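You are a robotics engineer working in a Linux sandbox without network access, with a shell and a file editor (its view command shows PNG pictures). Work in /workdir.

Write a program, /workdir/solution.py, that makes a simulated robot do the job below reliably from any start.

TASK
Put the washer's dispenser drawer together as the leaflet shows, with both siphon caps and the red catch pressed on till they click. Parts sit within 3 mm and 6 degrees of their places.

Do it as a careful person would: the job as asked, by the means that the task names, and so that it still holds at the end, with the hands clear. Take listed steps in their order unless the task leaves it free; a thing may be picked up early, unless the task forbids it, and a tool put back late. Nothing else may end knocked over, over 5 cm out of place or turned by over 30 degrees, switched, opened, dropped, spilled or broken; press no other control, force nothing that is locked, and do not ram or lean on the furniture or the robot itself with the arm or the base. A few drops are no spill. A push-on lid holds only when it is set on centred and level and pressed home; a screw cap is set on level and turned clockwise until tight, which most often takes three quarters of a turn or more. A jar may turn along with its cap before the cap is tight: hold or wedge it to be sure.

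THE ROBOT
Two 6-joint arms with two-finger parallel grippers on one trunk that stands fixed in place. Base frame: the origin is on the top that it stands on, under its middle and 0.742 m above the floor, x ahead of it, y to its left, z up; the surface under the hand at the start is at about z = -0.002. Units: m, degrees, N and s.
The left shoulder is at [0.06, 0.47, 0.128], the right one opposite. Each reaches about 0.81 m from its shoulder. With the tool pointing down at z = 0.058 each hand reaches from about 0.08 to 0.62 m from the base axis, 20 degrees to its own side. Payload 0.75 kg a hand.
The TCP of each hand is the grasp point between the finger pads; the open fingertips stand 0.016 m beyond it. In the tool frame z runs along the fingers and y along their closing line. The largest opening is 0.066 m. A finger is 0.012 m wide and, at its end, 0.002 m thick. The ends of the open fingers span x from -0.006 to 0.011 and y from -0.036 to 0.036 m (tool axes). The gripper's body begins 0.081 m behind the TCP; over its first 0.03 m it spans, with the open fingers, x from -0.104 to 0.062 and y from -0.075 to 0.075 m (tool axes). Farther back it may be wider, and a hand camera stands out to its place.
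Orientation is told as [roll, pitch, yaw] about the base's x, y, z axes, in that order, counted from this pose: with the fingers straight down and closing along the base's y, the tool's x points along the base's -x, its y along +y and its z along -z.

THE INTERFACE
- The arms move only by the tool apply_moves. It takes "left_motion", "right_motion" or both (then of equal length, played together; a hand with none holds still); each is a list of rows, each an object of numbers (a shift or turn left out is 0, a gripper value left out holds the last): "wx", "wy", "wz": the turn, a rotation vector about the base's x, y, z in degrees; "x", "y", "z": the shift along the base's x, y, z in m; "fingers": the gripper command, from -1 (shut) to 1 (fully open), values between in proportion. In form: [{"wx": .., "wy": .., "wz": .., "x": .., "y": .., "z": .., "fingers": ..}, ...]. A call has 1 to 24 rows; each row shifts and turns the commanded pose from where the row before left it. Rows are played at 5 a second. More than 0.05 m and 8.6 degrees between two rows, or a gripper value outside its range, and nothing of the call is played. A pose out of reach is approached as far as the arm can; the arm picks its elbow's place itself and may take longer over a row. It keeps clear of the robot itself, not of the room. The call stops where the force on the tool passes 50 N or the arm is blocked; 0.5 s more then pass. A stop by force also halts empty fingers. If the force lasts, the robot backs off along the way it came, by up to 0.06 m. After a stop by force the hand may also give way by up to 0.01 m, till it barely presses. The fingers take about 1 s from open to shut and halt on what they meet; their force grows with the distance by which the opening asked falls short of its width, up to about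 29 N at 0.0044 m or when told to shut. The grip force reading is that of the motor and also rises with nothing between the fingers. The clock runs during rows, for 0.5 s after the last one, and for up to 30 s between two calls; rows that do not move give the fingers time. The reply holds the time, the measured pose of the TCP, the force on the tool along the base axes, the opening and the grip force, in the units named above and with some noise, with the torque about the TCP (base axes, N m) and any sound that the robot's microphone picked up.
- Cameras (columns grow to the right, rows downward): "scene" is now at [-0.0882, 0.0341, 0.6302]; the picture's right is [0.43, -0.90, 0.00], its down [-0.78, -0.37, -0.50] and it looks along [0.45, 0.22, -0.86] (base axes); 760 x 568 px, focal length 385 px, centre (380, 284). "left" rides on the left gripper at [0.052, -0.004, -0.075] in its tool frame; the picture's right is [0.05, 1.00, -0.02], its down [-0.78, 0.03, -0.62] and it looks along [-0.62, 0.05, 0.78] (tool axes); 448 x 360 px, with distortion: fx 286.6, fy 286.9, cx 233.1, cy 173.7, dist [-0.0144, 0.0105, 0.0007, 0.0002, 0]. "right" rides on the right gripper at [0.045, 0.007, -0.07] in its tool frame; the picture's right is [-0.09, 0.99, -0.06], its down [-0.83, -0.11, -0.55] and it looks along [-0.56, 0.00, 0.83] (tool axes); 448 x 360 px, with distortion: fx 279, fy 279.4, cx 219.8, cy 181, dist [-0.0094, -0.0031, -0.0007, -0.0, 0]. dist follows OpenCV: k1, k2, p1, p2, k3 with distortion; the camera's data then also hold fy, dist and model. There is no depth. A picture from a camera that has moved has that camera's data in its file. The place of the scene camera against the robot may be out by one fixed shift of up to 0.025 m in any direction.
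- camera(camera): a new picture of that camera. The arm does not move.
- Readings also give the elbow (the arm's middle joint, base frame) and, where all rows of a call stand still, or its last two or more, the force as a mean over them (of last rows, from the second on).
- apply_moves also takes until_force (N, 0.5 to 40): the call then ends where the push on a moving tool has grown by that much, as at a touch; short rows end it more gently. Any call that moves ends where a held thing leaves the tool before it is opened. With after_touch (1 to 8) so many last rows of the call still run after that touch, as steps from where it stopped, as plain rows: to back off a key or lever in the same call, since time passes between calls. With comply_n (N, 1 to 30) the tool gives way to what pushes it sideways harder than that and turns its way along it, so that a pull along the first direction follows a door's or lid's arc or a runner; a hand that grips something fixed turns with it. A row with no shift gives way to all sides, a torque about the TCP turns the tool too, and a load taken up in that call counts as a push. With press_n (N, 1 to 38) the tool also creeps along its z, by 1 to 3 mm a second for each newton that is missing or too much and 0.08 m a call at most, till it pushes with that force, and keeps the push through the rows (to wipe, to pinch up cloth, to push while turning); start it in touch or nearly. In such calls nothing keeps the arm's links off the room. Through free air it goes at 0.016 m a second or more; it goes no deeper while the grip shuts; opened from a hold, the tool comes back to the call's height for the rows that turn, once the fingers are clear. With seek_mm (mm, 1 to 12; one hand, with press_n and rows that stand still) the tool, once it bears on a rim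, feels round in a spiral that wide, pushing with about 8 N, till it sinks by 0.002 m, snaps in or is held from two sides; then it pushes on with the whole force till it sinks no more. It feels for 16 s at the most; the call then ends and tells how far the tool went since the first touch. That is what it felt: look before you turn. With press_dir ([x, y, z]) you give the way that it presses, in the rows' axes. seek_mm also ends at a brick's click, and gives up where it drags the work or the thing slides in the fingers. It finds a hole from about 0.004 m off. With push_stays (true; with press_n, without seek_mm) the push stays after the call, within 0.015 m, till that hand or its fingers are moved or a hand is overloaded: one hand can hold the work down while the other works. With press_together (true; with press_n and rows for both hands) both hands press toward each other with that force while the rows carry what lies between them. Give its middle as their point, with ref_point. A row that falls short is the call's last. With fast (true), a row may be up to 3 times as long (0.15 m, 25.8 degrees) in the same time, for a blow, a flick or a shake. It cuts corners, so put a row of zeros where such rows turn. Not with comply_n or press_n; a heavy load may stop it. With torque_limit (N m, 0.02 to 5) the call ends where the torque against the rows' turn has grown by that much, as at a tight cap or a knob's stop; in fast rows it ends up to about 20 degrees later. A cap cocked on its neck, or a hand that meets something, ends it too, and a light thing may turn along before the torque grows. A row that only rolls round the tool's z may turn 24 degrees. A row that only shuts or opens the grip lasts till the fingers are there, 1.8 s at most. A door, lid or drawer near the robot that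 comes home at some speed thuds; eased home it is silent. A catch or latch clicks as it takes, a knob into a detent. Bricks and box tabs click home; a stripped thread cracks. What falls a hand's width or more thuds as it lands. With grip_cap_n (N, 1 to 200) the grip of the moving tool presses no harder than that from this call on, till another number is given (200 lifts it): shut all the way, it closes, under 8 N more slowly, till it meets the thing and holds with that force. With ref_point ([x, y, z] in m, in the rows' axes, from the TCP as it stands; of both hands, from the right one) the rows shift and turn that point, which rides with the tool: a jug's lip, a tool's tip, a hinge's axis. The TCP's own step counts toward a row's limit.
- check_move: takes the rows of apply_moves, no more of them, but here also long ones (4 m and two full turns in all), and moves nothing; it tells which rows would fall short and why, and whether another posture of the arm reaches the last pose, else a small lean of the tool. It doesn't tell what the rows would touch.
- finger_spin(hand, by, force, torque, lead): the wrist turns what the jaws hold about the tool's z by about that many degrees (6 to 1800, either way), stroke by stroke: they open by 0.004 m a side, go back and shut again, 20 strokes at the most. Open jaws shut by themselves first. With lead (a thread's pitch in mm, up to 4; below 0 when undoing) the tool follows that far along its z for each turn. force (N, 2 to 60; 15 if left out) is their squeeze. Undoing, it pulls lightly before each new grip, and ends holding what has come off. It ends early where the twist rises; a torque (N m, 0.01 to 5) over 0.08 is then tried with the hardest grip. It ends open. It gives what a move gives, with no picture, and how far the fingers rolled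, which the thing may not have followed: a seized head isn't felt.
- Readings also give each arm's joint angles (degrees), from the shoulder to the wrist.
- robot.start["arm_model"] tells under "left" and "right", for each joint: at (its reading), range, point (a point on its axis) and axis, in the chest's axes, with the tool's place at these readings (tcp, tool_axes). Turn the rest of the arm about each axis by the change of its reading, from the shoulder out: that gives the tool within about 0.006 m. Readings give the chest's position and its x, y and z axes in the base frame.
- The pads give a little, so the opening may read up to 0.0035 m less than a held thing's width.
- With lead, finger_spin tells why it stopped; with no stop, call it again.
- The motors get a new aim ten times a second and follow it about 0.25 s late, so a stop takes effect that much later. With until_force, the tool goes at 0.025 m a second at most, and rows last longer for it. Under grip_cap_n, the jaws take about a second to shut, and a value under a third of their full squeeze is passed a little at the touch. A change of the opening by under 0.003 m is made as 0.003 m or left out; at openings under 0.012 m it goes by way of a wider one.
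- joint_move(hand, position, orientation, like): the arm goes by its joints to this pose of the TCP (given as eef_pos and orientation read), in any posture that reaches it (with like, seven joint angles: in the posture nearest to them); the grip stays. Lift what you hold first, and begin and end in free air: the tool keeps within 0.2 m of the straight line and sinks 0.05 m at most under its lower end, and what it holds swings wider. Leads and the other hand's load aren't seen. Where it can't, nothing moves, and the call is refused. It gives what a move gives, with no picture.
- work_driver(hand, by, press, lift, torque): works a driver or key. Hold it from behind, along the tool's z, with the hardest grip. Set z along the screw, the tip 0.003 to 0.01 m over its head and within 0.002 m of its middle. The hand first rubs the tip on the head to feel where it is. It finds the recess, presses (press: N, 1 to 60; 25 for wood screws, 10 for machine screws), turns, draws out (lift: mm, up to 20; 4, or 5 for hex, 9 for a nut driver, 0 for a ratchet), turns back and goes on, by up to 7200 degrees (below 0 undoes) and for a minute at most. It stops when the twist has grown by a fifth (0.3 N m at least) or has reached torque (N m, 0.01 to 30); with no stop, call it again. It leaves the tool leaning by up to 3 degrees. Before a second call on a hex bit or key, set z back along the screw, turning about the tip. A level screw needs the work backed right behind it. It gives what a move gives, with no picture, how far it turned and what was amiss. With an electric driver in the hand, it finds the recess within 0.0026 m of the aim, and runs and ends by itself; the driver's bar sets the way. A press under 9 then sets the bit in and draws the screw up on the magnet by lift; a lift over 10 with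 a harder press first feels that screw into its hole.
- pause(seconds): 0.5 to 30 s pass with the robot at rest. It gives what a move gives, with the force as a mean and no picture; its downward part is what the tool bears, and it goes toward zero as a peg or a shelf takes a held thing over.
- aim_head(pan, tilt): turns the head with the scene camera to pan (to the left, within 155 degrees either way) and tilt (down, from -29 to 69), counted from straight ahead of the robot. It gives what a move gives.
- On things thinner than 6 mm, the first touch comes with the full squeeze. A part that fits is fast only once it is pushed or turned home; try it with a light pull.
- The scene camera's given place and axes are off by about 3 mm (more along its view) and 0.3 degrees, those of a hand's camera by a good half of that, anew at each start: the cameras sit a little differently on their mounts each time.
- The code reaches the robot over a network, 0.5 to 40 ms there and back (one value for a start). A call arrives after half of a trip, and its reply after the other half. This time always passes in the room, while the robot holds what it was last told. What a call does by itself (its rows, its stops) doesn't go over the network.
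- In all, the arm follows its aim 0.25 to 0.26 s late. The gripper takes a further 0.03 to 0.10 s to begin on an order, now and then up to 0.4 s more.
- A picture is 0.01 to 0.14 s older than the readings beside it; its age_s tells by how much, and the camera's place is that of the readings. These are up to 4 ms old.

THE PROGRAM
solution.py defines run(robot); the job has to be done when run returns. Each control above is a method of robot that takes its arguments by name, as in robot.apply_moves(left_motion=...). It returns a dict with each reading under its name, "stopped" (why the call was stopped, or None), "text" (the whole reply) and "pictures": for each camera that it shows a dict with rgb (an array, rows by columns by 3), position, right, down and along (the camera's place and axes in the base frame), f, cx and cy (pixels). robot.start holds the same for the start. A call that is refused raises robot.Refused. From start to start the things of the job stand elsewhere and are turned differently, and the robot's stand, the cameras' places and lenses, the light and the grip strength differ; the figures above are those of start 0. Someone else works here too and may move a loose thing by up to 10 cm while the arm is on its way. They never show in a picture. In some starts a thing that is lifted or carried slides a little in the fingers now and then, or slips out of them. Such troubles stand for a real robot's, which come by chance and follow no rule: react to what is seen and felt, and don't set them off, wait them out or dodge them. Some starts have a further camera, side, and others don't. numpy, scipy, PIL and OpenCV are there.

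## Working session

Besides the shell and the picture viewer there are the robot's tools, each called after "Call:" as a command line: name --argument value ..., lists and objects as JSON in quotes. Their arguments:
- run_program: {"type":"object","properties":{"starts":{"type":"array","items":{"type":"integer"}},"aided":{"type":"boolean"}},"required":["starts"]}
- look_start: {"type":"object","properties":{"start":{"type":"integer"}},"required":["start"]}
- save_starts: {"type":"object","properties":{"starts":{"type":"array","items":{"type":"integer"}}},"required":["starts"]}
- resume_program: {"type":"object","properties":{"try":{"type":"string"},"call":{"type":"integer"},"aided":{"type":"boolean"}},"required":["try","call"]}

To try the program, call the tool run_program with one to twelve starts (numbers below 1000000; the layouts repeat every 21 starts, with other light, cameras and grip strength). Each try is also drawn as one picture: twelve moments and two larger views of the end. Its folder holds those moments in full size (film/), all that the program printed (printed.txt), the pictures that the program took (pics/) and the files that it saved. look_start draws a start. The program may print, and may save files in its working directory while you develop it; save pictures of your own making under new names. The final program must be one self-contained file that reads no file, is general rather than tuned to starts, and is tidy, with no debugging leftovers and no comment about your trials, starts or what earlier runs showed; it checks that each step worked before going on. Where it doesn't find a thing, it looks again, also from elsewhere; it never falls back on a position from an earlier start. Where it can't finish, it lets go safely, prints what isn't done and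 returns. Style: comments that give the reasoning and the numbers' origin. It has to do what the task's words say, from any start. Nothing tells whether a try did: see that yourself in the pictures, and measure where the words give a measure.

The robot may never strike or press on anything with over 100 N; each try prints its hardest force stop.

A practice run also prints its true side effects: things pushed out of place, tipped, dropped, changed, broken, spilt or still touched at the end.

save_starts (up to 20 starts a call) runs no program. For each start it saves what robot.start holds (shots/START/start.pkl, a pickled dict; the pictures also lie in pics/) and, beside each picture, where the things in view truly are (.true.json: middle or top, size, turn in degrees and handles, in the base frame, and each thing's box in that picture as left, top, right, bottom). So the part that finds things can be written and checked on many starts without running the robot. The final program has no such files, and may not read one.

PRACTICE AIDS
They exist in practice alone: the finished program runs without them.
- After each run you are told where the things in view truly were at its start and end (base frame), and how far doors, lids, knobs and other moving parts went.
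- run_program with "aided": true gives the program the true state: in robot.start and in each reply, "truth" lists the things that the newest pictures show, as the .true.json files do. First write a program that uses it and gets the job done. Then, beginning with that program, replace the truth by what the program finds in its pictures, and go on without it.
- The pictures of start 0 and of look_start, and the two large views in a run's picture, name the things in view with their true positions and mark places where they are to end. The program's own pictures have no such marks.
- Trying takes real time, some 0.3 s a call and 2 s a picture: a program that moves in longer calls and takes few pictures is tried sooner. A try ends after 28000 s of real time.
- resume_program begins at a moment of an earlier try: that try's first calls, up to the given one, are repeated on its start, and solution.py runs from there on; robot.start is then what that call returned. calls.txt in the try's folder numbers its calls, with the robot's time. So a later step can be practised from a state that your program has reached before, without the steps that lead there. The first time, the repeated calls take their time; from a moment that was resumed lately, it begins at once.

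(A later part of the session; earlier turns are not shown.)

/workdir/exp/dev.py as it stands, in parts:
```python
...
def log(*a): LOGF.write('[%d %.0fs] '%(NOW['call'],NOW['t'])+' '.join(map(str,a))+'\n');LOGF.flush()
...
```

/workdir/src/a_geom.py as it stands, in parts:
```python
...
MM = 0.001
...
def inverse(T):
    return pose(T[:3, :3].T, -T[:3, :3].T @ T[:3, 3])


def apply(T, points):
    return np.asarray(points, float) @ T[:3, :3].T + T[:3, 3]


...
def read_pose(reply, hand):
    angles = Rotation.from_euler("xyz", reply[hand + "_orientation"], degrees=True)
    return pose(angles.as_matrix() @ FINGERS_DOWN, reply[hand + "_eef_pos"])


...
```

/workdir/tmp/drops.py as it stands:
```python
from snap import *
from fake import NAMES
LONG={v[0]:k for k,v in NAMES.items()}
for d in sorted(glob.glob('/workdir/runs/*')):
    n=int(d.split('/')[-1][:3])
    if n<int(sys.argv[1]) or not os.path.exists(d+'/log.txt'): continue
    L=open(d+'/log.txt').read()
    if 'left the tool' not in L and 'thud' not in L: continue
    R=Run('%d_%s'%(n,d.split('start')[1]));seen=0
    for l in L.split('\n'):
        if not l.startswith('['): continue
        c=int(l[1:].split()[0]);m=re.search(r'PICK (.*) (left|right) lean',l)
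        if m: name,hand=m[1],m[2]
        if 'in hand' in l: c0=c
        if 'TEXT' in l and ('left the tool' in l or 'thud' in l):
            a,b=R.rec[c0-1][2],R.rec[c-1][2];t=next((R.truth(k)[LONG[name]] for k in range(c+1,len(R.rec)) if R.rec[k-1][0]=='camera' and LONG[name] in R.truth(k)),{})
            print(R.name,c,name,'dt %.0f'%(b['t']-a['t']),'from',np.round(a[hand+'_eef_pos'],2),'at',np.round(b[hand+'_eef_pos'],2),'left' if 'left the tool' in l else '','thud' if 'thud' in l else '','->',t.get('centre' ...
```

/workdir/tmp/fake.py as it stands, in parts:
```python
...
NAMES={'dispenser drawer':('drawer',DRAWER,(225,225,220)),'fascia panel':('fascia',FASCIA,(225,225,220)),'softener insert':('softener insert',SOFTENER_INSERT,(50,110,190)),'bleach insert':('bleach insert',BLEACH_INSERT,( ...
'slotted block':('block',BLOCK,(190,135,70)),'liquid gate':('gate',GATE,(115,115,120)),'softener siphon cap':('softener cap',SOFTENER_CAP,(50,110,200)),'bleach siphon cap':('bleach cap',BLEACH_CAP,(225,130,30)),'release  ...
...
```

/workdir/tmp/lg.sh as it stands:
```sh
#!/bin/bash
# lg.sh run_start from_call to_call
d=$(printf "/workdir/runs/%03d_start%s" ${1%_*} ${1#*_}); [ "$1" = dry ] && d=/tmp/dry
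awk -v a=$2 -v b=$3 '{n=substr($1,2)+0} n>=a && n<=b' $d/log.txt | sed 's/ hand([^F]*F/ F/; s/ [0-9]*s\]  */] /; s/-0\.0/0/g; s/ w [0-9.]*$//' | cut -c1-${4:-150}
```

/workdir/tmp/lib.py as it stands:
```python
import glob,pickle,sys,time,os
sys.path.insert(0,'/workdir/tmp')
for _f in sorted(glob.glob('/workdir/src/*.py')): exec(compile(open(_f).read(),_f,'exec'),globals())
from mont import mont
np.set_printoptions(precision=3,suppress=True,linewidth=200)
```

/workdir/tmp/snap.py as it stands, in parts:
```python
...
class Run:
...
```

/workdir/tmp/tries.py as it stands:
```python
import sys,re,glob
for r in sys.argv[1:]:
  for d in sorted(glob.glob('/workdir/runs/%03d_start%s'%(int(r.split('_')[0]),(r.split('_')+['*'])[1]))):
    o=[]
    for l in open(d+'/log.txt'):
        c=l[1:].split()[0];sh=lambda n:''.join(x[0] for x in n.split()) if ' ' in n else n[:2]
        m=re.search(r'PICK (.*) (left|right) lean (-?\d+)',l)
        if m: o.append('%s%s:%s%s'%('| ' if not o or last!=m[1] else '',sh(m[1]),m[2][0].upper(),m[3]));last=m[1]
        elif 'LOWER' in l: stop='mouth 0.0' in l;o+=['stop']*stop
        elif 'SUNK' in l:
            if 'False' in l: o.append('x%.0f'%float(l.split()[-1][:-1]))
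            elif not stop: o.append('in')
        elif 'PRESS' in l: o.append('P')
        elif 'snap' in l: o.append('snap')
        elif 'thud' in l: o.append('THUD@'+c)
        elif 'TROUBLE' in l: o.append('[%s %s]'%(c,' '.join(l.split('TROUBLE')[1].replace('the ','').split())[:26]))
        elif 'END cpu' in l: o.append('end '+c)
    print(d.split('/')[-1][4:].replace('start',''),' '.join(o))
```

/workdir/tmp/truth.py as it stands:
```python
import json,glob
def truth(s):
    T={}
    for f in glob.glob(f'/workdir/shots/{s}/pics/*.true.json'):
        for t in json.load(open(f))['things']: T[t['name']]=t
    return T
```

Call:
run_program --starts '[1,2,3,4,5,6,9,10,13,15]' --aided true

```text
start 1: the program ran to its end; ended at 724 s after 626 calls; force stops 0; side effects: none; picture: runs/018_start1/film.png
truly, at the start (base frame, m): dispenser drawer middle [0.267, 0.098, 0.021], turned 64.0 degrees; softener insert middle [0.438, 0.11, 0.017], turned -50.0 degrees; bleach insert middle [0.372, 0.321, 0.017], turned 44.0 degrees; liquid gate middle [0.22, -0.083, 0.025], turned 77.0 degrees; fascia panel middle [0.212, -0.337, 0.027], turned 89.0 degrees; softener siphon cap middle [0.235, 0.269, 0.005], turned 105.0 degrees; bleach siphon cap middle [0.42, 0.218, 0.005], turned 77.0 degrees; release catch middle [0.357, -0.051, 0.004], turned 117.0 degrees; slotted block middle [0.22, -0.083, 0.005], turned -103.0 degrees; dispenser drawer leaflet middle [0.625, -0.009, 0.122], turned -83.0 degrees
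truly, at the end (base frame, m): dispenser drawer middle [0.268, 0.091, 0.021], turned 64.0 degrees; softener insert middle [0.316, 0.102, 0.02], turned -116.0 degrees; bleach insert middle [0.257, 0.131, 0.02], turned -26.0 degrees; liquid gate middle [0.237, 0.077, 0.023], turned -116.0 degrees; fascia panel middle [0.351, 0.05, 0.03], turned 64.0 degrees; softener siphon cap middle [0.316, 0.102, 0.031], turned 64.0 degrees; bleach siphon cap middle [0.257, 0.131, 0.031], turned 62.0 degrees; release catch middle [0.219, 0.15, 0.033], turned 63.0 degrees; descaler sachets box middle [0.607, 0.558, 0.079], turned -118.0 degrees
snaps 3 thuds 0
VERDICT ok

start 2: the program ran to its end; ended at 657 s after 563 calls; force stops 0; side effects: none; picture: runs/018_start2/film.png
truly, at the start (base frame, m): dispenser drawer middle [0.139, 0.144, 0.021], turned 164.0 degrees; softener insert middle [0.322, -0.007, 0.016], turned -166.0 degrees; bleach insert middle [0.188, 0.323, 0.016], turned 106.0 degrees; liquid gate middle [0.328, 0.369, 0.025], turned 29.0 degrees; fascia panel middle [0.208, -0.021, 0.028], turned -122.0 degrees; softener siphon cap middle [0.309, 0.204, 0.004], turned -117.0 degrees; bleach siphon cap middle [0.3, 0.12, 0.004], turned -23.0 degrees; release catch middle [0.333, 0.428, 0.002], turned 174.0 degrees; slotted block middle [0.329, 0.35, 0.003], turned -154.0 degrees; dispenser drawer leaflet middle [0.56, 0.205, 0.122], turned -85.0 degrees
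truly, at the end (base frame, m): dispenser drawer middle [0.141, 0.123, 0.021], turned 164.0 degrees; softener insert middle [0.119, 0.172, 0.02], turned 164.0 degrees; bleach insert middle [0.1, 0.103, 0.02], turned -106.0 degrees; liquid gate middle [0.163, 0.092, 0.023], turned 164.0 degrees; fascia panel middle [0.169, 0.219, 0.031], turned 164.0 degrees; softener siphon cap middle [0.119, 0.172, 0.033], turned 84.0 degrees; bleach siphon cap middle [0.1, 0.103, 0.033], turned 165.0 degrees; release catch middle [0.088, 0.06, 0.035], turned -16.0 degrees; slotted block middle [0.329, 0.35, 0.003], turned -153.0 degrees; descaler sachets box middle [0.504, 0.656, 0.077], turned -113.0 degrees; dispenser drawer leaflet middle [0.56, 0.205, 0.122], turned -85.0 degrees
snaps 3 thuds 0
VERDICT ok

start 3: the program ran to its end; ended at 681 s after 576 calls; force stops 0; side effects: none; picture: runs/018_start3/film.png
truly, at the start (base frame, m): dispenser drawer middle [0.077, 0.145, 0.017], turned -99.0 degrees; softener insert middle [0.322, 0.264, 0.012], turned -91.0 degrees; bleach insert middle [0.183, 0.345, 0.012], turned 169.0 degrees; liquid gate middle [0.203, -0.02, 0.021], turned 95.0 degrees; fascia panel middle [0.231, -0.209, 0.024], turned -87.0 degrees; softener siphon cap middle [0.009, 0.298, 0.0], turned 166.0 degrees; bleach siphon cap middle [0.302, 0.07, 0.0], turned -38.0 degrees; release catch middle [0.437, -0.056, -0.001], turned 42.0 degrees; dispenser drawer leaflet middle [0.504, 0.297, 0.124], turned -100.0 degrees
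truly, at the end (base frame, m): dispenser drawer middle [0.076, 0.144, 0.017], turned -99.0 degrees; softener insert middle [0.031, 0.118, 0.016], turned 80.0 degrees; bleach insert middle [0.101, 0.106, 0.016], turned 170.0 degrees; liquid gate middle [0.103, 0.167, 0.019], turned -100.0 degrees; fascia panel middle [-0.019, 0.159, 0.026], turned -99.0 degrees; softener siphon cap middle [0.031, 0.118, 0.028], turned -10.0 degrees; bleach siphon cap middle [0.101, 0.106, 0.028], turned -54.0 degrees; release catch middle [0.143, 0.1, 0.03], turned -100.0 degrees; dispenser drawer leaflet middle [0.504, 0.297, 0.124], turned -100.0 degrees; descaler sachets box middle [0.562, 0.762, 0.076], turned -60.0 degrees
snaps 3 thuds 0
VERDICT ok

start 4: the program ran to its end; ended at 653 s after 556 calls; force stops 0; side effects: none; picture: runs/018_start4/film.png
truly, at the start (base frame, m): dispenser drawer middle [0.405, 0.186, 0.018], turned -84.0 degrees; softener insert middle [0.247, 0.269, 0.013], turned -105.0 degrees; bleach insert middle [0.219, 0.059, 0.013], turned 81.0 degrees; liquid gate middle [0.388, 0.034, 0.022], turned 89.0 degrees; fascia panel middle [0.172, -0.089, 0.024], turned 25.0 degrees; softener siphon cap middle [0.265, 0.144, 0.001], turned -62.0 degrees; bleach siphon cap middle [0.156, 0.282, 0.001], turned 69.0 degrees; release catch middle [0.04, 0.192, 0.0], turned 72.0 degrees; slotted block middle [0.388, 0.034, 0.0], turned -91.0 degrees; dispenser drawer leaflet middle [0.63, 0.188, 0.123], turned -83.0 degrees; descaler sachets box middle [0.539, 0.696, 0.025], turned -46.0 degrees
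truly, at the end (base frame, m): dispenser drawer middle [0.413, 0.176, 0.018], turned -85.0 degrees; softener insert middle [0.376, 0.139, 0.017], turned 95.0 degrees; bleach insert middle [0.446, 0.145, 0.017], turned 95.0 degrees; liquid gate middle [0.433, 0.206, 0.02], turned 95.0 degrees; fascia panel middle [0.315, 0.168, 0.027], turned -85.0 degrees; softener siphon cap middle [0.376, 0.139, 0.029], turned 80.0 degrees; bleach siphon cap middle [0.446, 0.145, 0.029], turned 94.0 degrees; release catch middle [0.489, 0.149, 0.031], turned 94.0 degrees; descaler sachets box middle [0.539, 0.696, 0.025], turned -46.0 degrees
Trying again: the grip on the fascia missed
snaps 3 thuds 0
VERDICT ok

start 5: the program ran to its end; ended at 734 s after 629 calls; force stops 0; side effects: none; picture: runs/018_start5/film.png
truly, at the start (base frame, m): dispenser drawer middle [0.434, 0.186, 0.028], turned 174.0 degrees; softener insert middle [0.297, -0.082, 0.023], turned 175.0 degrees; bleach insert middle [0.279, 0.455, 0.023], turned 116.0 degrees; liquid gate middle [0.229, 0.203, 0.032], turned -85.0 degrees; fascia panel middle [0.152, -0.233, 0.035], turned -117.0 degrees; softener siphon cap middle [0.243, 0.037, 0.009], turned 74.0 degrees; bleach siphon cap middle [0.362, 0.375, 0.009], turned 160.0 degrees; release catch middle [0.422, -0.059, 0.008], turned 10.0 degrees; slotted block middle [0.229, 0.203, 0.009], turned 95.0 degrees
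truly, at the end (base frame, m): dispenser drawer middle [0.439, 0.186, 0.028], turned 175.0 degrees; softener insert middle [0.407, 0.232, 0.027], turned -5.0 degrees; bleach insert middle [0.4, 0.157, 0.027], turned -95.0 degrees; liquid gate middle [0.467, 0.158, 0.03], turned -5.0 degrees; fascia panel middle [0.449, 0.291, 0.038], turned 175.0 degrees; softener siphon cap middle [0.407, 0.232, 0.04], turned -171.0 degrees; bleach siphon cap middle [0.4, 0.157, 0.04], turned -168.0 degrees; release catch middle [0.395, 0.109, 0.042], turned 175.0 degrees; slotted block middle [0.23, 0.203, 0.009], turned 95.0 degrees
snaps 3 thuds 0
VERDICT ok

start 6: the program ran to its end; ended at 621 s after 535 calls; force stops 0; side effects: none; picture: runs/018_start6/film.png
truly, at the start (base frame, m): dispenser drawer middle [0.272, 0.07, 0.023], turned -131.0 degrees; softener insert middle [0.382, 0.267, 0.018], turned 141.0 degrees; bleach insert middle [0.351, -0.108, 0.018], turned -100.0 degrees; liquid gate middle [0.45, 0.134, 0.027], turned 133.0 degrees; fascia panel middle [0.201, -0.125, 0.029], turned -167.0 degrees; softener siphon cap middle [0.246, 0.26, 0.007], turned 41.0 degrees; bleach siphon cap middle [0.203, 0.339, 0.007], turned -142.0 degrees; release catch middle [0.392, -0.311, 0.005], turned -148.0 degrees; slotted block middle [0.45, 0.134, 0.006], turned -47.0 degrees; dispenser drawer leaflet middle [0.64, 0.075, 0.128], turned -92.0 degrees
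truly, at the end (base frame, m): dispenser drawer middle [0.273, 0.07, 0.023], turned -130.0 degrees; softener insert middle [0.223, 0.07, 0.022], turned -130.0 degrees; bleach insert middle [0.275, 0.028, 0.022], turned 50.0 degrees; liquid gate middle [0.307, 0.076, 0.025], turned -130.0 degrees; fascia panel middle [0.267, -0.076, 0.009], turned -167.0 degrees; softener siphon cap middle [0.223, 0.07, 0.033], turned -131.0 degrees; bleach siphon cap middle [0.275, 0.028, 0.033], turned 36.0 degrees; descaler sachets box middle [0.639, 0.54, 0.061], turned 150.0 degrees; slotted block middle [0.45, 0.134, 0.006], turned -47.0 degrees
Trying again: stopped in row 12 (right hand): the held thing left the tool; the commanded pose is now the measured one
Trying again: no grip takes the fascia to its place
Trying again: no grip takes the fascia to its place
Trying again: no grip takes the fascia to its place
Trying again: no grip takes the fascia to its place
Trying again: no grip takes the fascia to its place
Trying again: no grip takes the fascia to its place
Trying again: no grip takes the fascia to its place
Trying again: no grip takes the fascia to its place
Trying again: no grip takes the fascia to its place
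Not fitted (10 tries weren't enough): fascia
snaps 3 thuds 0
VERDICT ['fascia panel(115.7 182.4 -23.0)-37 tilt 90']

start 9: the program ran to its end; ended at 752 s after 626 calls; force stops 0; side effects: none; picture: runs/018_start9/film.png
truly, at the start (base frame, m): dispenser drawer middle [0.193, 0.163, 0.02], turned -29.0 degrees; softener insert middle [0.267, 0.457, 0.015], turned -49.0 degrees; bleach insert middle [0.414, 0.322, 0.015], turned 130.0 degrees; liquid gate middle [0.397, 0.002, 0.023], turned 86.0 degrees; fascia panel middle [0.253, -0.058, 0.026], turned 125.0 degrees; softener siphon cap middle [0.15, 0.334, 0.003], turned 82.0 degrees; bleach siphon cap middle [0.404, 0.16, 0.003], turned 159.0 degrees; release catch middle [0.392, 0.234, 0.001], turned 49.0 degrees; dispenser drawer leaflet middle [0.602, 0.319, 0.124], turned -79.0 degrees
truly, at the end (base frame, m): dispenser drawer middle [0.193, 0.162, 0.02], turned -30.0 degrees; softener insert middle [0.202, 0.11, 0.019], turned 150.0 degrees; bleach insert middle [0.236, 0.172, 0.019], turned 60.0 degrees; liquid gate middle [0.18, 0.195, 0.022], turned 150.0 degrees; fascia panel middle [0.145, 0.078, 0.029], turned -30.0 degrees; softener siphon cap middle [0.202, 0.11, 0.03], turned -28.0 degrees; bleach siphon cap middle [0.236, 0.172, 0.03], turned -15.0 degrees; release catch middle [0.258, 0.21, 0.032], turned -30.0 degrees; dispenser drawer leaflet middle [0.602, 0.319, 0.124], turned -79.0 degrees
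snaps 3 thuds 0
VERDICT ok

start 10: the program ran to its end; ended at 645 s after 559 calls; force stops 0; side effects: none; picture: runs/018_start10/film.png
truly, at the start (base frame, m): dispenser drawer middle [0.399, 0.005, 0.022], turned 75.0 degrees; softener insert middle [0.169, 0.146, 0.016], turned 106.0 degrees; bleach insert middle [0.333, 0.28, 0.016], turned -144.0 degrees; liquid gate middle [0.266, -0.134, 0.026], turned 46.0 degrees; fascia panel middle [0.121, -0.081, 0.028], turned 77.0 degrees; softener siphon cap middle [0.341, -0.307, 0.003], turned -112.0 degrees; bleach siphon cap middle [0.449, 0.403, 0.003], turned 97.0 degrees; release catch middle [0.223, 0.032, 0.002], turned 40.0 degrees; slotted block middle [0.266, -0.134, 0.003], turned -134.0 degrees; descaler sachets box middle [0.644, 0.495, 0.074], turned -121.0 degrees; dispenser drawer leaflet middle [0.669, 0.068, 0.118], turned -88.0 degrees
truly, at the end (base frame, m): dispenser drawer middle [0.376, -0.022, 0.022], turned 56.0 degrees; softener insert middle [0.434, -0.016, 0.02], turned 56.0 degrees; bleach insert middle [0.37, 0.025, 0.02], turned 146.0 degrees; liquid gate middle [0.339, -0.033, 0.024], turned 56.0 degrees; fascia panel middle [0.464, -0.08, 0.031], turned 56.0 degrees; softener siphon cap middle [0.434, -0.016, 0.033], turned -124.0 degrees; bleach siphon cap middle [0.37, 0.025, 0.033], turned 57.0 degrees; release catch middle [0.33, 0.052, 0.035], turned 56.0 degrees; descaler sachets box middle [0.644, 0.495, 0.074], turned -121.0 degrees; slotted block middle [0.266, -0.134, 0.003], turned -134.0 degrees
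snaps 3 thuds 0
VERDICT ok

start 13: the program ran to its end; ended at 712 s after 602 calls; force stops 0; side effects: none; picture: runs/018_start13/film.png
truly, at the start (base frame, m): dispenser drawer middle [0.138, 0.118, 0.022], turned -164.0 degrees; softener insert middle [0.285, -0.009, 0.016], turned 173.0 degrees; bleach insert middle [0.262, 0.411, 0.016], turned -161.0 degrees; liquid gate middle [0.22, 0.314, 0.026], turned -28.0 degrees; fascia panel middle [0.372, -0.027, 0.028], turned 84.0 degrees; softener siphon cap middle [0.27, 0.143, 0.004], turned -70.0 degrees; bleach siphon cap middle [0.198, 0.424, 0.004], turned -88.0 degrees; slotted block middle [0.22, 0.314, 0.003], turned 152.0 degrees; dispenser drawer leaflet middle [0.52, 0.182, 0.118], turned -93.0 degrees
truly, at the end (base frame, m): dispenser drawer middle [0.138, 0.115, 0.022], turned -164.0 degrees; softener insert middle [0.092, 0.145, 0.021], turned 16.0 degrees; bleach insert middle [0.114, 0.074, 0.021], turned 16.0 degrees; liquid gate middle [0.173, 0.099, 0.024], turned 16.0 degrees; fascia panel middle [0.11, 0.214, 0.031], turned -164.0 degrees; softener siphon cap middle [0.092, 0.145, 0.033], turned -163.0 degrees; bleach siphon cap middle [0.114, 0.074, 0.033], turned -58.0 degrees; slotted block middle [0.22, 0.314, 0.003], turned 152.0 degrees; descaler sachets box middle [0.429, 0.726, 0.077], turned -91.0 degrees; dispenser drawer leaflet middle [0.52, 0.182, 0.118], turned -93.0 degrees
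Trying again: the bleach insert isn't where it was
snaps 3 thuds 0
VERDICT ok

start 15: the program ran to its end; ended at 790 s after 694 calls; force stops 0; side effects: none; picture: runs/018_start15/film.png
truly, at the start (base frame, m): dispenser drawer middle [0.4, 0.106, 0.027], turned 104.0 degrees; softener insert middle [0.186, 0.289, 0.022], turned 86.0 degrees; bleach insert middle [0.083, 0.293, 0.022], turned 123.0 degrees; liquid gate middle [0.352, -0.08, 0.031], turned 89.0 degrees; fascia panel middle [0.168, -0.227, 0.034], turned -38.0 degrees; softener siphon cap middle [0.204, 0.039, 0.009], turned -85.0 degrees; bleach siphon cap middle [0.358, 0.243, 0.009], turned 92.0 degrees; release catch middle [0.43, 0.3, 0.007], turned -139.0 degrees; slotted block middle [0.352, -0.08, 0.008], turned -91.0 degrees; dispenser drawer leaflet middle [0.609, 0.154, 0.123], turned -84.0 degrees
truly, at the end (base frame, m): dispenser drawer middle [0.37, 0.126, 0.027], turned 103.0 degrees; softener insert middle [0.405, 0.17, 0.026], turned 103.0 degrees; bleach insert middle [0.331, 0.153, 0.026], turned 103.0 degrees; liquid gate middle [0.354, 0.092, 0.029], turned 103.0 degrees; fascia panel middle [0.166, -0.052, 0.011], turned -1.0 degrees; softener siphon cap middle [0.405, 0.17, 0.039], turned 178.0 degrees; bleach siphon cap middle [0.331, 0.153, 0.039], turned 150.0 degrees; release catch middle [0.286, 0.143, 0.041], turned 102.0 degrees; descaler sachets box middle [0.512, 0.674, 0.075], turned -117.0 degrees
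Trying again: stopped in row 7 (right hand): the held thing left the tool; the commanded pose is now the measured one
Trying again: stopped in row 10 (right hand): the held thing left the tool; the commanded pose is now the measured one
Trying again: no grip takes the fascia to its place
Trying again: no grip takes the fascia to its place
Trying again: no grip takes the fascia to its place
Trying again: no grip takes the fascia to its place
Trying again: no grip takes the fascia to its place
Trying again: no grip takes the fascia to its place
Trying again: no grip takes the fascia to its place
Not fitted (10 tries weren't enough): fascia
snaps 3 thuds 0
VERDICT ['fascia panel(-127.5 342.8 -26.1)-104 tilt 90']
```

```bash
cd /workdir && export OMP_NUM_THREADS=1 OPENBLAS_NUM_THREADS=1 && python tmp/tries.py 18; cd tmp; python drops.py 18; python held.py "gate,catch,bleach cap,softener cap,fascia" 18_{1,2,3,4,5,6,9,10,13,15}
```

```text
1 | ga:L-24 in ga:L-12 in | ca:R-90 stop ca:L40 in snap | bi:L0 in | si:L0 in | bc:L40 in P snap | sc:L90 stop sc:L40 in P snap | fa:R-24 in end 520
10 | ga:L-34 in | ca:L-90 stop ca:L40 snap in | bi:L12 in | si:L34 x33 in | bc:L40 snap in | sc:R40 in snap | dr:R0 | fa:R-24 in end 465
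13 | ga:L-12 in | ca:L90 stop ca:L35 in P snap | bi:L0 [189 bleach insert isn't where ] bi:L0 in | si:L0 in | bc:L63 stop bc:L40 in snap | sc:L40 in snap | fa:L12 in end 487
15 | ga:L-34 in | ca:L35 in P snap | bi:L0 in | si:L12 in | bc:L90 stop bc:L40 in P snap | sc:L35 in P snap | dr:L12 | fa:R0 [458 stopped in row 7 (right ha] fa:R0 stop [476 stopped in row 10 (right h] [489 no grip takes fascia to it] [499 no grip takes fascia to it] [509 no grip takes fascia to it] [519 no grip takes fascia to it] [529 no grip takes fascia to it] [536 no grip takes fascia to it] [538 no grip takes fascia to it] end 540
2 | ga:L-12 in | ca:L35 snap in | bi:L0 in | si:L0 in | bc:L45 in P snap | sc:L40 in P snap | fa:L0 in end 464
3 | ga:L-12 in | ca:R-90 stop ca:L45 in P snap | bi:L12 in | si:L0 in | bc:L35 snap in | sc:L45 in snap | fa:R0 stop fa:L0 in end 474
4 | ga:L-12 in | ca:L40 in P snap | bi:L0 in | si:L0 in | bc:L45 in P snap | sc:L40 in snap | fa:L12 [396 grip on fascia missed] fa:L12 in end 463
5 | ga:L-12 in | ca:R45 in P snap | bi:L0 in | si:L24 in | bc:L-90 stop bc:L40 in snap | sc:L90 stop sc:L40 in snap | fa:R0 stop fa:L0 in end 531
6 | ga:L-12 in | ca:R40 in P snap | bi:R24 in | si:L0 in | bc:L45 snap in | sc:L40 in snap | fa:R34 [373 stopped in row 12 (right h] [398 no grip takes fascia to it] [400 no grip takes fascia to it] [402 no grip takes fascia to it] [404 no grip takes fascia to it] [406 no grip takes fascia to it] [408 no grip takes fascia to it] [410 no grip takes fascia to it] [412 no grip takes fascia to it] [414 no grip takes fascia to it] end 415
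9 | ga:L-24 in | ca:L-90 stop ca:L40 in snap | bi:L0 in | si:L0 in | bc:L-90 stop bc:L40 in P snap | sc:L-70 stop sc:L40 in P snap | fa:L-12 in end 527
18_15 458 fascia dt 143 from [ 0.28 -0.47  0.25] at [ 0.17 -0.23  0.1 ] left  -> [0.17, -0.226, 0.034] 0
18_15 476 fascia dt 3 from [ 0.18 -0.23  0.1 ] at [ 0.16 -0.06  0.16] left  -> [0.166, -0.052, 0.011] 90
18_6 373 fascia dt 4 from [ 0.2  -0.14  0.09] at [0.2  0.03 0.17] left  -> [0.267, -0.076, 0.009] 90
gate 55 mean [ 0.  -0.  -0.3 -0.1] rms [0.51 0.59 0.69 0.57] sup [0.64 0.72 0.79]
catch 24 mean [-0.1 -0.1  0.7 -0. ] rms [0.64 0.76 1.06 1.2 ] sup [0.79 0.84 0.9 ]
    18_1 [ -0.2   0.3   2.6  -0.6   0.9 187. ] 1 of 2
    18_9 [  0.8  -1.8   0.2   5.2   0.9 148. ] 1 of 2
bleach cap 50 mean [-0.2  0.1  0.5 -0.6] rms [0.57 0.64 0.84 1.06] sup [0. 0. 0.]
    18_10 [ -2.6  -0.6  -0.4  -5.5   0.  297. ] 1 of 5
    18_15 [ -0.4   0.7   2.5  -0.8   1.  289. ] 1 of 5
softener cap 50 mean [ 0.1  0.1  0.5 -0.6] rms [1.1  0.58 0.9  1.54] sup [0. 0. 0.]
    18_1 [  5.5   0.5   0.9  -9.5   0.  412. ] 2 of 5
fascia 40 mean [0.1 0.8 1.4 0. ] rms [1.71 1.42 2.28 1.22] sup [0.   0.57 0.77]
    18_1 [  2.    0.5  -0.2  -0.9   0.9 484. ] 1 of 5
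    18_2 [  3.4   2.4  -0.7   0.    0.8 442. ] 1 of 5
    18_3 [  2.1  -0.1   0.4  -0.5   0.8 437. ] 1 of 5
    18_4 [  1.9   2.9   5.9   0.8   0.9 440. ] 5 of 5
    18_5 [ -7.6   1.7   2.3   6.8   0.8 488. ] 5 of 5
    18_9 [ -2.    2.3  -0.1  -0.5   0.8 505. ] 1 of 5
    18_13 [  1.    1.9   0.5  -0.4   0.9 466. ] 1 of 5
```

```bash
cd /workdir && tmp/lg.sh 18_15 446 476 120 | sed -E 's/(block|sI|bI|sC|bC|catch|gate|drawer) [0-9./]+ ?//g'; tmp/lg.sh 18_4 386 397 120 | sed -E 's/(block|sI|bI|sC|bC|catch|gate|drawer) [0-9./]+ ?//g'; grep -E "^\[(39[3-6]) " runs/018_start4/log.txt | grep -o "w [0-9.]*$"; cd tmp; python - <<'EOF'
from snap import *
for d in sorted(glob.glob('/workdir/runs/01[3-8]*')):
    o=[]
    for l in open(d+'/log.txt'):
        m=re.search(r'PICK (.*) (left|right) lean (-?\d+).*expect w (.*)',l)
        if m: n=m
        if 'in hand' in l and n[1]=='fascia': o.append('%s%s %.1f'%(n[2][0],n[3],float(l.split()[-1])-float(n[4])))
        if 'TEXT' in l and 'left the tool' in l: o.append('OUT')
    print(d[-11:],o)
EOF
```

```text
[447] PICK fascia right lean 0 at (170.9 -227.4 33.6) lead 3.3 s 1.041 table -2.3 expect
[448] (0.4 0.5 -44.4)(0.5 0.3 0.2) F (0.1 -0.6 2.2)
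[449] (0.6 0.4 -44.1)(0.5 0.3 0.2) F (0.2 1.4 3.0)
[450] look r fascia 0.92/659/1 
[451] (0 -0.4 -24.9)(0.1 0.2 0.3) F (1.3 0.5 2.8)
[452] look r fascia 0.93/723/1 
[453] (0.3 0 -15.9)(0.0 0.3 0.1) F (0.4 -0.3 3.4)
[454] (0.5 -0.4 -8.0)(0.0 0.3 0.0) F (0.4 0.1 3.7)
[455] (0.4 -0.2 -2.9)(0.0 0.4 -0.1) F (-0.5 0.0 2.6)
[456] (0.6 -0.4 -0.3)(0.0 0.3 -0.1) F (0.2 -0.1 2.7)
[457] (0.1 -0.7 1.0)(0.1 -0.1 0.0) F (0.3 -1.3 2.4)
[458] TEXT stopped in row 7 (right hand): the held thing left the tool; the commanded pose is now the measured one ['sto
[458] TROUBLE stopped in row 7 (right hand): the held thing left the tool; the commanded pose is now the measured one
[458] STEP fascia 
[458] lose fascia
[461] look r 
[461] found fascia (173.0 -226.0 33.5) up 1.00 lead 1.3 n 1
[461] INSPECT fascia 1.3
[463] look r fascia 0.87/496/0 
[463] PICK fascia right lean 0 at (173.1 -226.1 33.5) lead 2.5 s 1.041 table -2.4 expect
[464] (0.2 1.0 -49.9)(-0.8 0.2 -0.2) F (0.2 0.7 2.6)
[465] (0.2 1.0 -49.1)(-0.6 0.1 -0.5) F (-0.8 -0.1 1.5)
[466] look r fascia 0.93/651/1 
[467] (0.1 0.6 -29.2)(-0.6 0.1 0) F (-0.9 0.5 3.2)
[468] look r fascia 0.94/714/1 
[469] (0.1 0.6 -19.2)(-0.4 0.2 -0.1) F (-1.1 0.1 3.5)
[470] (-0.2 0.8 -10.1)(-0.3 0.1 -0.1) F (0.1 -0.3 2.3)
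[471] (-0.1 0.6 -4.7)(-0.5 0.1 -0.1) F (0.4 -0.3 2.7)
[472] (0.1 0.8 -1.2)(-0.2 0.1 -0.1) F (-0.4 -0.1 2.8)
[473] (-0.1 0.2 0)(0 0.0 -0.1) F (-0.9 -0.6 2.6)
[474] in hand (-0.1 0.0 0)(0.0 0.0 0.0) F (-0.2 1.2 -5.1)
[475] look r fascia 0.89/587/0 
[475] LOWER fascia to (129.8 0.3 -2.4) mouth 0.0
[476] TEXT stopped in row 10 (right hand): the held thing left the tool; the commanded pose is now the measured one ['st
[476] TROUBLE stopped in row 10 (right hand): the held thing left the tool; the commanded pose is now the measured one
[476] STEP fascia 
[476] lose fascia
[386] (3.0 -0.3 -45.6)(0.3 0.1 0.2) F (-2.8 11.1 -1.4)
[387] look l fascia 0.94/611/1 
[388] (-1.4 0.4 -24.9)(-0.1 -0.1 -0.2) F (1.2 -2.3 1.8)
[389] look l fascia 0.95/676/1 
[390] (-1.7 0.0 -17.4)(0.0 -0.1 -0.2) F (0.8 -1.3 2.4)
[391] (-0.2 0.8 -8.4)(-0.1 -0.1 -0.2) F (1.3 -2.5 1.5)
[392] (-0.4 -0.2 -4.4)(0 0.1 0) F (1.0 -0.7 2.8)
[393] (-0.2 1.3 3.5)(-0.3 -0.2 -0.3) F (-3.4 11.4 -1.2)
[394] (-0.1 0.9 3.4)(-0.3 -0.2 -0.2) F (-1.4 5.3 -0.4)
[395] (-0.2 1.0 3.4)(-0.3 -0.3 -0.2) F (0.3 0.0 1.2)
[396] (1.1 0.6 -37.8)(-0.5 -0.2 -0.1) F (0.8 -1.4 -3.7)
[396] TROUBLE the grip on the fascia missed
[396] STEP fascia 
[396] INSPECT fascia 3.5
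w 30.4
w 20.0
w 30.0
w 30.0
/013_start1 []
013_start13 ['OUT', 'l12 -0.9', 'l0 -0.9', 'l0 -0.9', 'l0 -0.9', 'l0 -0.9']
013_start15 []
013_start17 ['r0 -0.9', 'l0 -0.5', 'l0 -0.5']
013_start19 ['r24 -1.0', 'l0 -1.0', 'l0 -1.0']
/013_start2 ['l0 -0.8', 'l0 -0.8', 'OUT']
/013_start3 ['r0 -0.9', 'l0 -0.9', 'l0 -0.9', 'l0 -0.9', 'l0 -0.9', 'l0 -0.9', 'l0 -0.9']
/013_start8 ['r0 -0.8', 'l34 -0.9']
014_start13 ['l12 -0.9']
/014_start2 ['l0 -0.8']
/014_start7 ['l0 -1.1']
015_start19 ['r-24 -1.0', 'l0 -1.0']
/015_start2 ['l0 -0.8', 'OUT']
/015_start4 ['l12 -0.8']
016_start12 ['l-12 -0.9']
016_start18 ['l0 -0.6']
016_start19 ['r-24 -0.6', 'l0 -1.0']
/016_start4 ['l12 -0.7']
/016_start9 ['l-12 -1.0']
017_start12 ['l-12 -1.0']
/017_start4 ['l12 -0.8']
/017_start9 ['l-12 -1.0', 'OUT']
/018_start1 ['r-24 -1.1']
018_start10 ['r-24 -0.8']
018_start13 ['l12 -0.9']
018_start15 ['OUT', 'r0 -0.6', 'OUT']
/018_start2 ['l0 -0.8']
/018_start3 ['r0 -0.9', 'l0 -0.9']
/018_start4 ['l12 -0.4']
/018_start5 ['r0 -0.9', 'l0 -0.7']
/018_start6 ['r34 -0.5', 'OUT']
/018_start9 ['l-12 -1.0']
```

```bash
cd /workdir/tmp && export OMP_NUM_THREADS=1 && cat > slides.py <<'EOF'
from snap import *
from fake import NAMES
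LONG={v[0]:k for k,v in NAMES.items()}
for d in sorted(glob.glob('/workdir/runs/%s*'%sys.argv[1])):
    R=Run('%d_%s'%(int(d.split('/')[-1][:3]),d.split('start')[1]));o=[];hold=None
    L=open(d+'/log.txt').read().split('\n');P={int(l[1:].split()[0]):re.search(r'PICK (.*) (left|right) lean',l) for l in L if 'PICK' in l};m=None
    for c,e in enumerate(R.rec,1):
        if c-1 in P: m=P[c-1];hold=None
        if e[0]!='move' or not m or m[1]=='drawer': continue
        r=e[2];h=m[2];t={x['name']:x for x in r.get('truth') or []}.get(LONG[m[1]]);f=e[1].get(h+'_motion',[{}])[0].get('fingers')
        if f is not None: hold=[] if f==-1 and hold is None else False
        if hold is None or hold is False or not t: continue
        T=read_pose(r,h);p=apply(inverse(T),t['centre'])/MM
        if 'left the tool' in r['text']: o.append('%s@%d OUT(%.0fs)'%(m[1][:2],c,r['t']-hold[0][1]));hold=False;continue
        if hold and np.linalg.norm(p-hold[-1][0])>4.5: o.append('%s@%d%s(%.0fs)'%(m[1][:2],c,(p-hold[-1][0]).round().astype(int),r['t']-hold[0][1]))
        hold.append((p,r['t']));g=r[h+'_grasp_force']
    print(R.name,g,' '.join(o))
EOF
python - <<'EOF'
from snap import *
R=Run('18_15')
for c in (457,458,473,474,476):
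    r=R.rec[c-1][2];print(c,r['t'],r['right_eef_pos'],r['right_width'],r['right_grasp_force'],[ (t['centre'],t['tilt']) for t in r.get('truth') or [] if 'fascia' in t['name']],len(R.rec[c-1][1]['right_motion']))
print(R.rec[457][2]['text'][:600])
EOF
```

```text
457 626.1 [0.172, -0.2324, 0.0688] 0.0139 21.0 [([0.168, -0.227, 0.034], 1)] 2
458 628.3 [0.1723, -0.2321, 0.1038] 0.0 16.9 [([0.17, -0.226, 0.034], 0)] 7
473 647.2 [0.1751, -0.231, 0.0698] 0.0139 20.7 [([0.171, -0.226, 0.034], 0)] 2
474 649.1 [0.1755, -0.2311, 0.1044] 0.0139 21.0 [([0.171, -0.226, 0.068], 0)] 7
476 652.2 [0.1615, -0.0608, 0.159] 0.0 16.2 [([0.166, -0.052, 0.011], 90)] 15
t: 628.3
left_eef_pos: [0.2783, 0.4643, 0.2489]
left_orientation: [-3.6, 0.2, -0.2]
left_force: [0.6, 0.2, 0.7]
left_wrist_torque: [-0.08, 0.03, -0.02]
left_width: 0.066
left_grasp_force: 0.0
left_joint angles: [-1.8, -26.4, 0.0, 111.6, 3.6, 95.1, -1.8]
left_elbow: [-0.0199, 0.4669, 0.4229]
right_eef_pos: [0.1723, -0.2321, 0.1038]
right_orientation: [-0.7, -0.8, -39.5]
right_force: [-0.5, -0.5, 0.5]
right_wrist_torque: [0.1, -0.03, 0.0]
right_width: 0.0
right_grasp_force: 16.9
right_joint angles: [65.1, -12.0, 0.0, 127.8, -0.6, 65.0, 104.8]
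right_elbow: [0.0581, -0.4741, 0.4341]
right joints a
```

```bash
cd /workdir/tmp && export OMP_NUM_THREADS=1 && python slides.py 018; python slides.py "01[24567]" | cut -c1-200;  python slides.py 013 | cut -c1-170
```

```text
Traceback (most recent call last):
  File "/workdir/tmp/slides.py", line 17, in <module>
    print(R.name,g,' '.join(o))
                 ^
NameError: name 'g' is not defined
Traceback (most recent call last):
  File "/workdir/tmp/slides.py", line 17, in <module>
    print(R.name,g,' '.join(o))
                 ^
NameError: name 'g' is not defined
Traceback (most recent call last):
  File "/workdir/tmp/slides.py", line 17, in <module>
    print(R.name,g,' '.join(o))
                 ^
NameError: name 'g' is not defined
```

```bash
cd /workdir/tmp && export OMP_NUM_THREADS=1 && sed -i 's/hold=\[\] if f==-1 and hold is None else False/hold=([] if f==-1 else None) if hold is None else False/' slides.py && python slides.py 018 | cut -c1-250; python slides.py "01[24567]" | cut -c1-160;  python slides.py 013 | cut -c1-170
```

```text
18_1 31.3 ga@61[-7  8  4](9s) ga@62[6 2 2](14s) ca@183[-4  6 -5](8s) bl@219[0 0 5](2s) bl@311[-5  1  4](9s) so@383[-1  5  0](12s)
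18_10 25.6 ca@114[-5 -5  0](8s) ca@139[12 -8  0](8s) ca@140[-11 -14  -1](13s) so@221[-7  2  3](7s) bl@293[ 2 -6 -9](8s) so@344[  0   7 -10](7s) fa@417[ 2 -4 -1](8s)
18_13 22.6 bl@217[ 0 -2  5](8s) so@261[-1 -5 -1](8s) fa@444[-5  3 -1](13s)
18_15 21.0 ca@108[-1 16 -4](8s) ca@109[ 1  8 -5](11s) bl@170[-3 -6  1](7s) so@210[-5  1 -1](6s) bl@284[  1  15 -10](7s) so@359[-2 14 -1](8s) so@360[ 4  7 -5](11s) fa@458 OUT(2s) fa@476 OUT(5s)
18_2 33.2 ga@53[-1  7  0](9s) ga@54[ 8 -1  0](14s) ca@113[ 5  7 -1](8s) ca@114[-7 -3 -2](13s) ca@115[3 4 1](15s) bl@152[-3 11  7](8s) bl@153[10  0 -1](12s) bl@242[11  8 -1](8s) bl@243[ 5 -6 -1](11s) so@332[ 8  2 -3](8s) fa@409[-1 -7  1](6s)
18_3 32.4 ga@62[-23  36  -1](9s) ga@63[-10  -5   0](11s) ca@138[-10  38  -4](7s) ca@139[-10  -1  -2](10s) bl@200[-8  0  2](8s) so@242[ 6 34  0](8s) so@243[-31  -3   0](12s) bl@292[16 25 -6](7s) so@348[11 48  4](9s) so@349[-26   3  -1](12s) fa@428[10 
18_4 32.9 ca@107[ -5 -10  -6](8s) so@210[ -5 -17   0](8s) so@211[12 -1  0](12s) bl@260[ -5 -13  -2](8s) so@339[-12 -10  -1](8s) so@340[10  1  1](11s) fa@413[-21  -2   1](7s)
18_5 32.9 ga@53[-6 -8 -2](7s) ca@113[-2  6  0](8s) ca@114[3 5 1](12s) bl@189[-7  6  1](12s) so@241[-10 -14   0](7s) so@242[-10  11  -1](12s) bl@313[-13  15  -6](8s) bl@314[-2  4 -3](10s) so@371[-12  -9   1](8s) so@372[ 0  9 -1](13s) so@397[-11  17 -1
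18_6 32.9 ca@105[-5 -4 16](8s) bl@172[-2 15  5](7s) bl@173[ 8 -2  4](12s) bl@265[1 7 4](8s) bl@266[-5 -1  0](11s) so@318[3 7 0](7s) fa@373 OUT(6s)
18_9 33.0 ca@144[ 2 -8 -7](7s) so@226[ 4 -4  0](8s) so@227[-2  6  0](13s) bl@297[ 4 -7  3](8s) so@375[ 2  4 -2](10s) so@400[ 5 -6  3](8s) fa@477[-6 -1  0](8s)
12_0 29.5 ga@52[7 3 1](7s) ca@139[3 3 1](7s) ca@166[3 5 0](7s) bl@214[3 6 0](7s) so@259[4 6 0](7s) bl@311[-1 -4  3](10s) bl@336[ 7 -2  2](7s) fa@475[-6 -3  7](7
12_7 32.7 ga@53[ -3 -11   2](8s) ga@54[ 8 -4  3](12s) ca@109[10  9  1](8s) ca@133[-11   4  -3](8s) bl@181[ -2 -11  -2](8s) so@224[ 12 -16   0](8s) so@225[4 2 1]
14_13 21.8 fa@52[-4  2  5](13s)
14_2 32.9 fa@50[ 0 -8  0](6s)
14_7 33.1 fa@50[-12  -2   2](8s) fa@55[0 0 7](12s) fa@99[-2  0  7](53s)
15_19 26.4 fa@154[-14  -1  -1](10s) fa@155[ 6 11  0](14s)
15_2 33.5 fa@50[ 0 -8  5](6s) fa@100 OUT(58s)
15_4 32.8 fa@70[-20  -2   0](8s)
16_12 23.9 
16_18 29.3 fa@53[-4  1 -2](7s)
16_19 26.9 fa@78[-14  -1   0](10s) fa@79[ 7 11  0](14s)
16_4 32.9 fa@52[-20  -2   1](8s)
16_9 33.0 fa@50[-6 -1  0](8s) fa@52[2 0 7](12s)
17_12 23.9 fa@83[ 0 -1  6](36s)
17_4 32.9 fa@52[-20  -2   1](8s)
17_9 33.3 fa@48[1 0 5](2s) fa@50[-6 -1  0](8s) fa@51 OUT(10s)
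13_1 31.2 ga@54[-5  3 -2](11s)
13_13 21.9 ca@137[-8 -1  0](8s) ca@138[ 5 -8  0](13s) ca@162[-4 -2  1](8s) bl@223 OUT(3s) so@288[-1 -6  0](8s) bl@364[ 0 -4  3](8s) fa@463[ 2 -4  6](8s) fa@464[-5  3 -1](
13_15 20.5 
13_17 25.0 ga@59[7 3 0](9s) ca@150[5 2 0](8s) ca@151[ 2 -4 -1](13s) ca@209[ 9 -1 -1](7s) ca@210[ 3 -2  4](11s) so@312[-4  1  0](5s) so@336[ -4 -10   0](8s) bl@386[ 4 -7  
13_19 27.3 ga@55[ 1 -4  0](8s) ca@109[2 6 1](5s) ca@134[ 9  5 -4](13s) bl@196[10  2  0](8s) bl@197[1 5 0](11s) so@243[  4 -12   1](8s) so@244[9 9 1](13s) bl@292[1 4 3](8s
13_2 33.5 ga@51[0 6 0](9s) ga@52[ 7  0 -1](13s) ca@113[ 4  7 -1](8s) ca@114[-6 -2 -2](13s) bl@160[-3 10  0](8s) bl@161[10  0 -1](12s) so@212[3 3 4](8s) bl@263[11  9 -1](8
13_3 32.8 ga@59[-20  37  -2](9s) ga@60[-10  -4   0](11s) ca@144[ 1 -8 -1](8s) ca@145[20  0 -4](13s) ca@172[25  8 -9](7s) ca@173[-19  24  -7](13s) bl@234[-8 -1  3](8s) so@
13_8 33.4 ga@58[ 5 -1  1](8s) ga@60[2 0 5](10s) ca@103[-25  -2   7](8s) ca@104[ 3  8 -1](10s) ca@128[7 2 0](7s) bl@205[-2 -3  6](8s) so@259[-6  8  3](7s) bl@310[ 4 18 -1]
```

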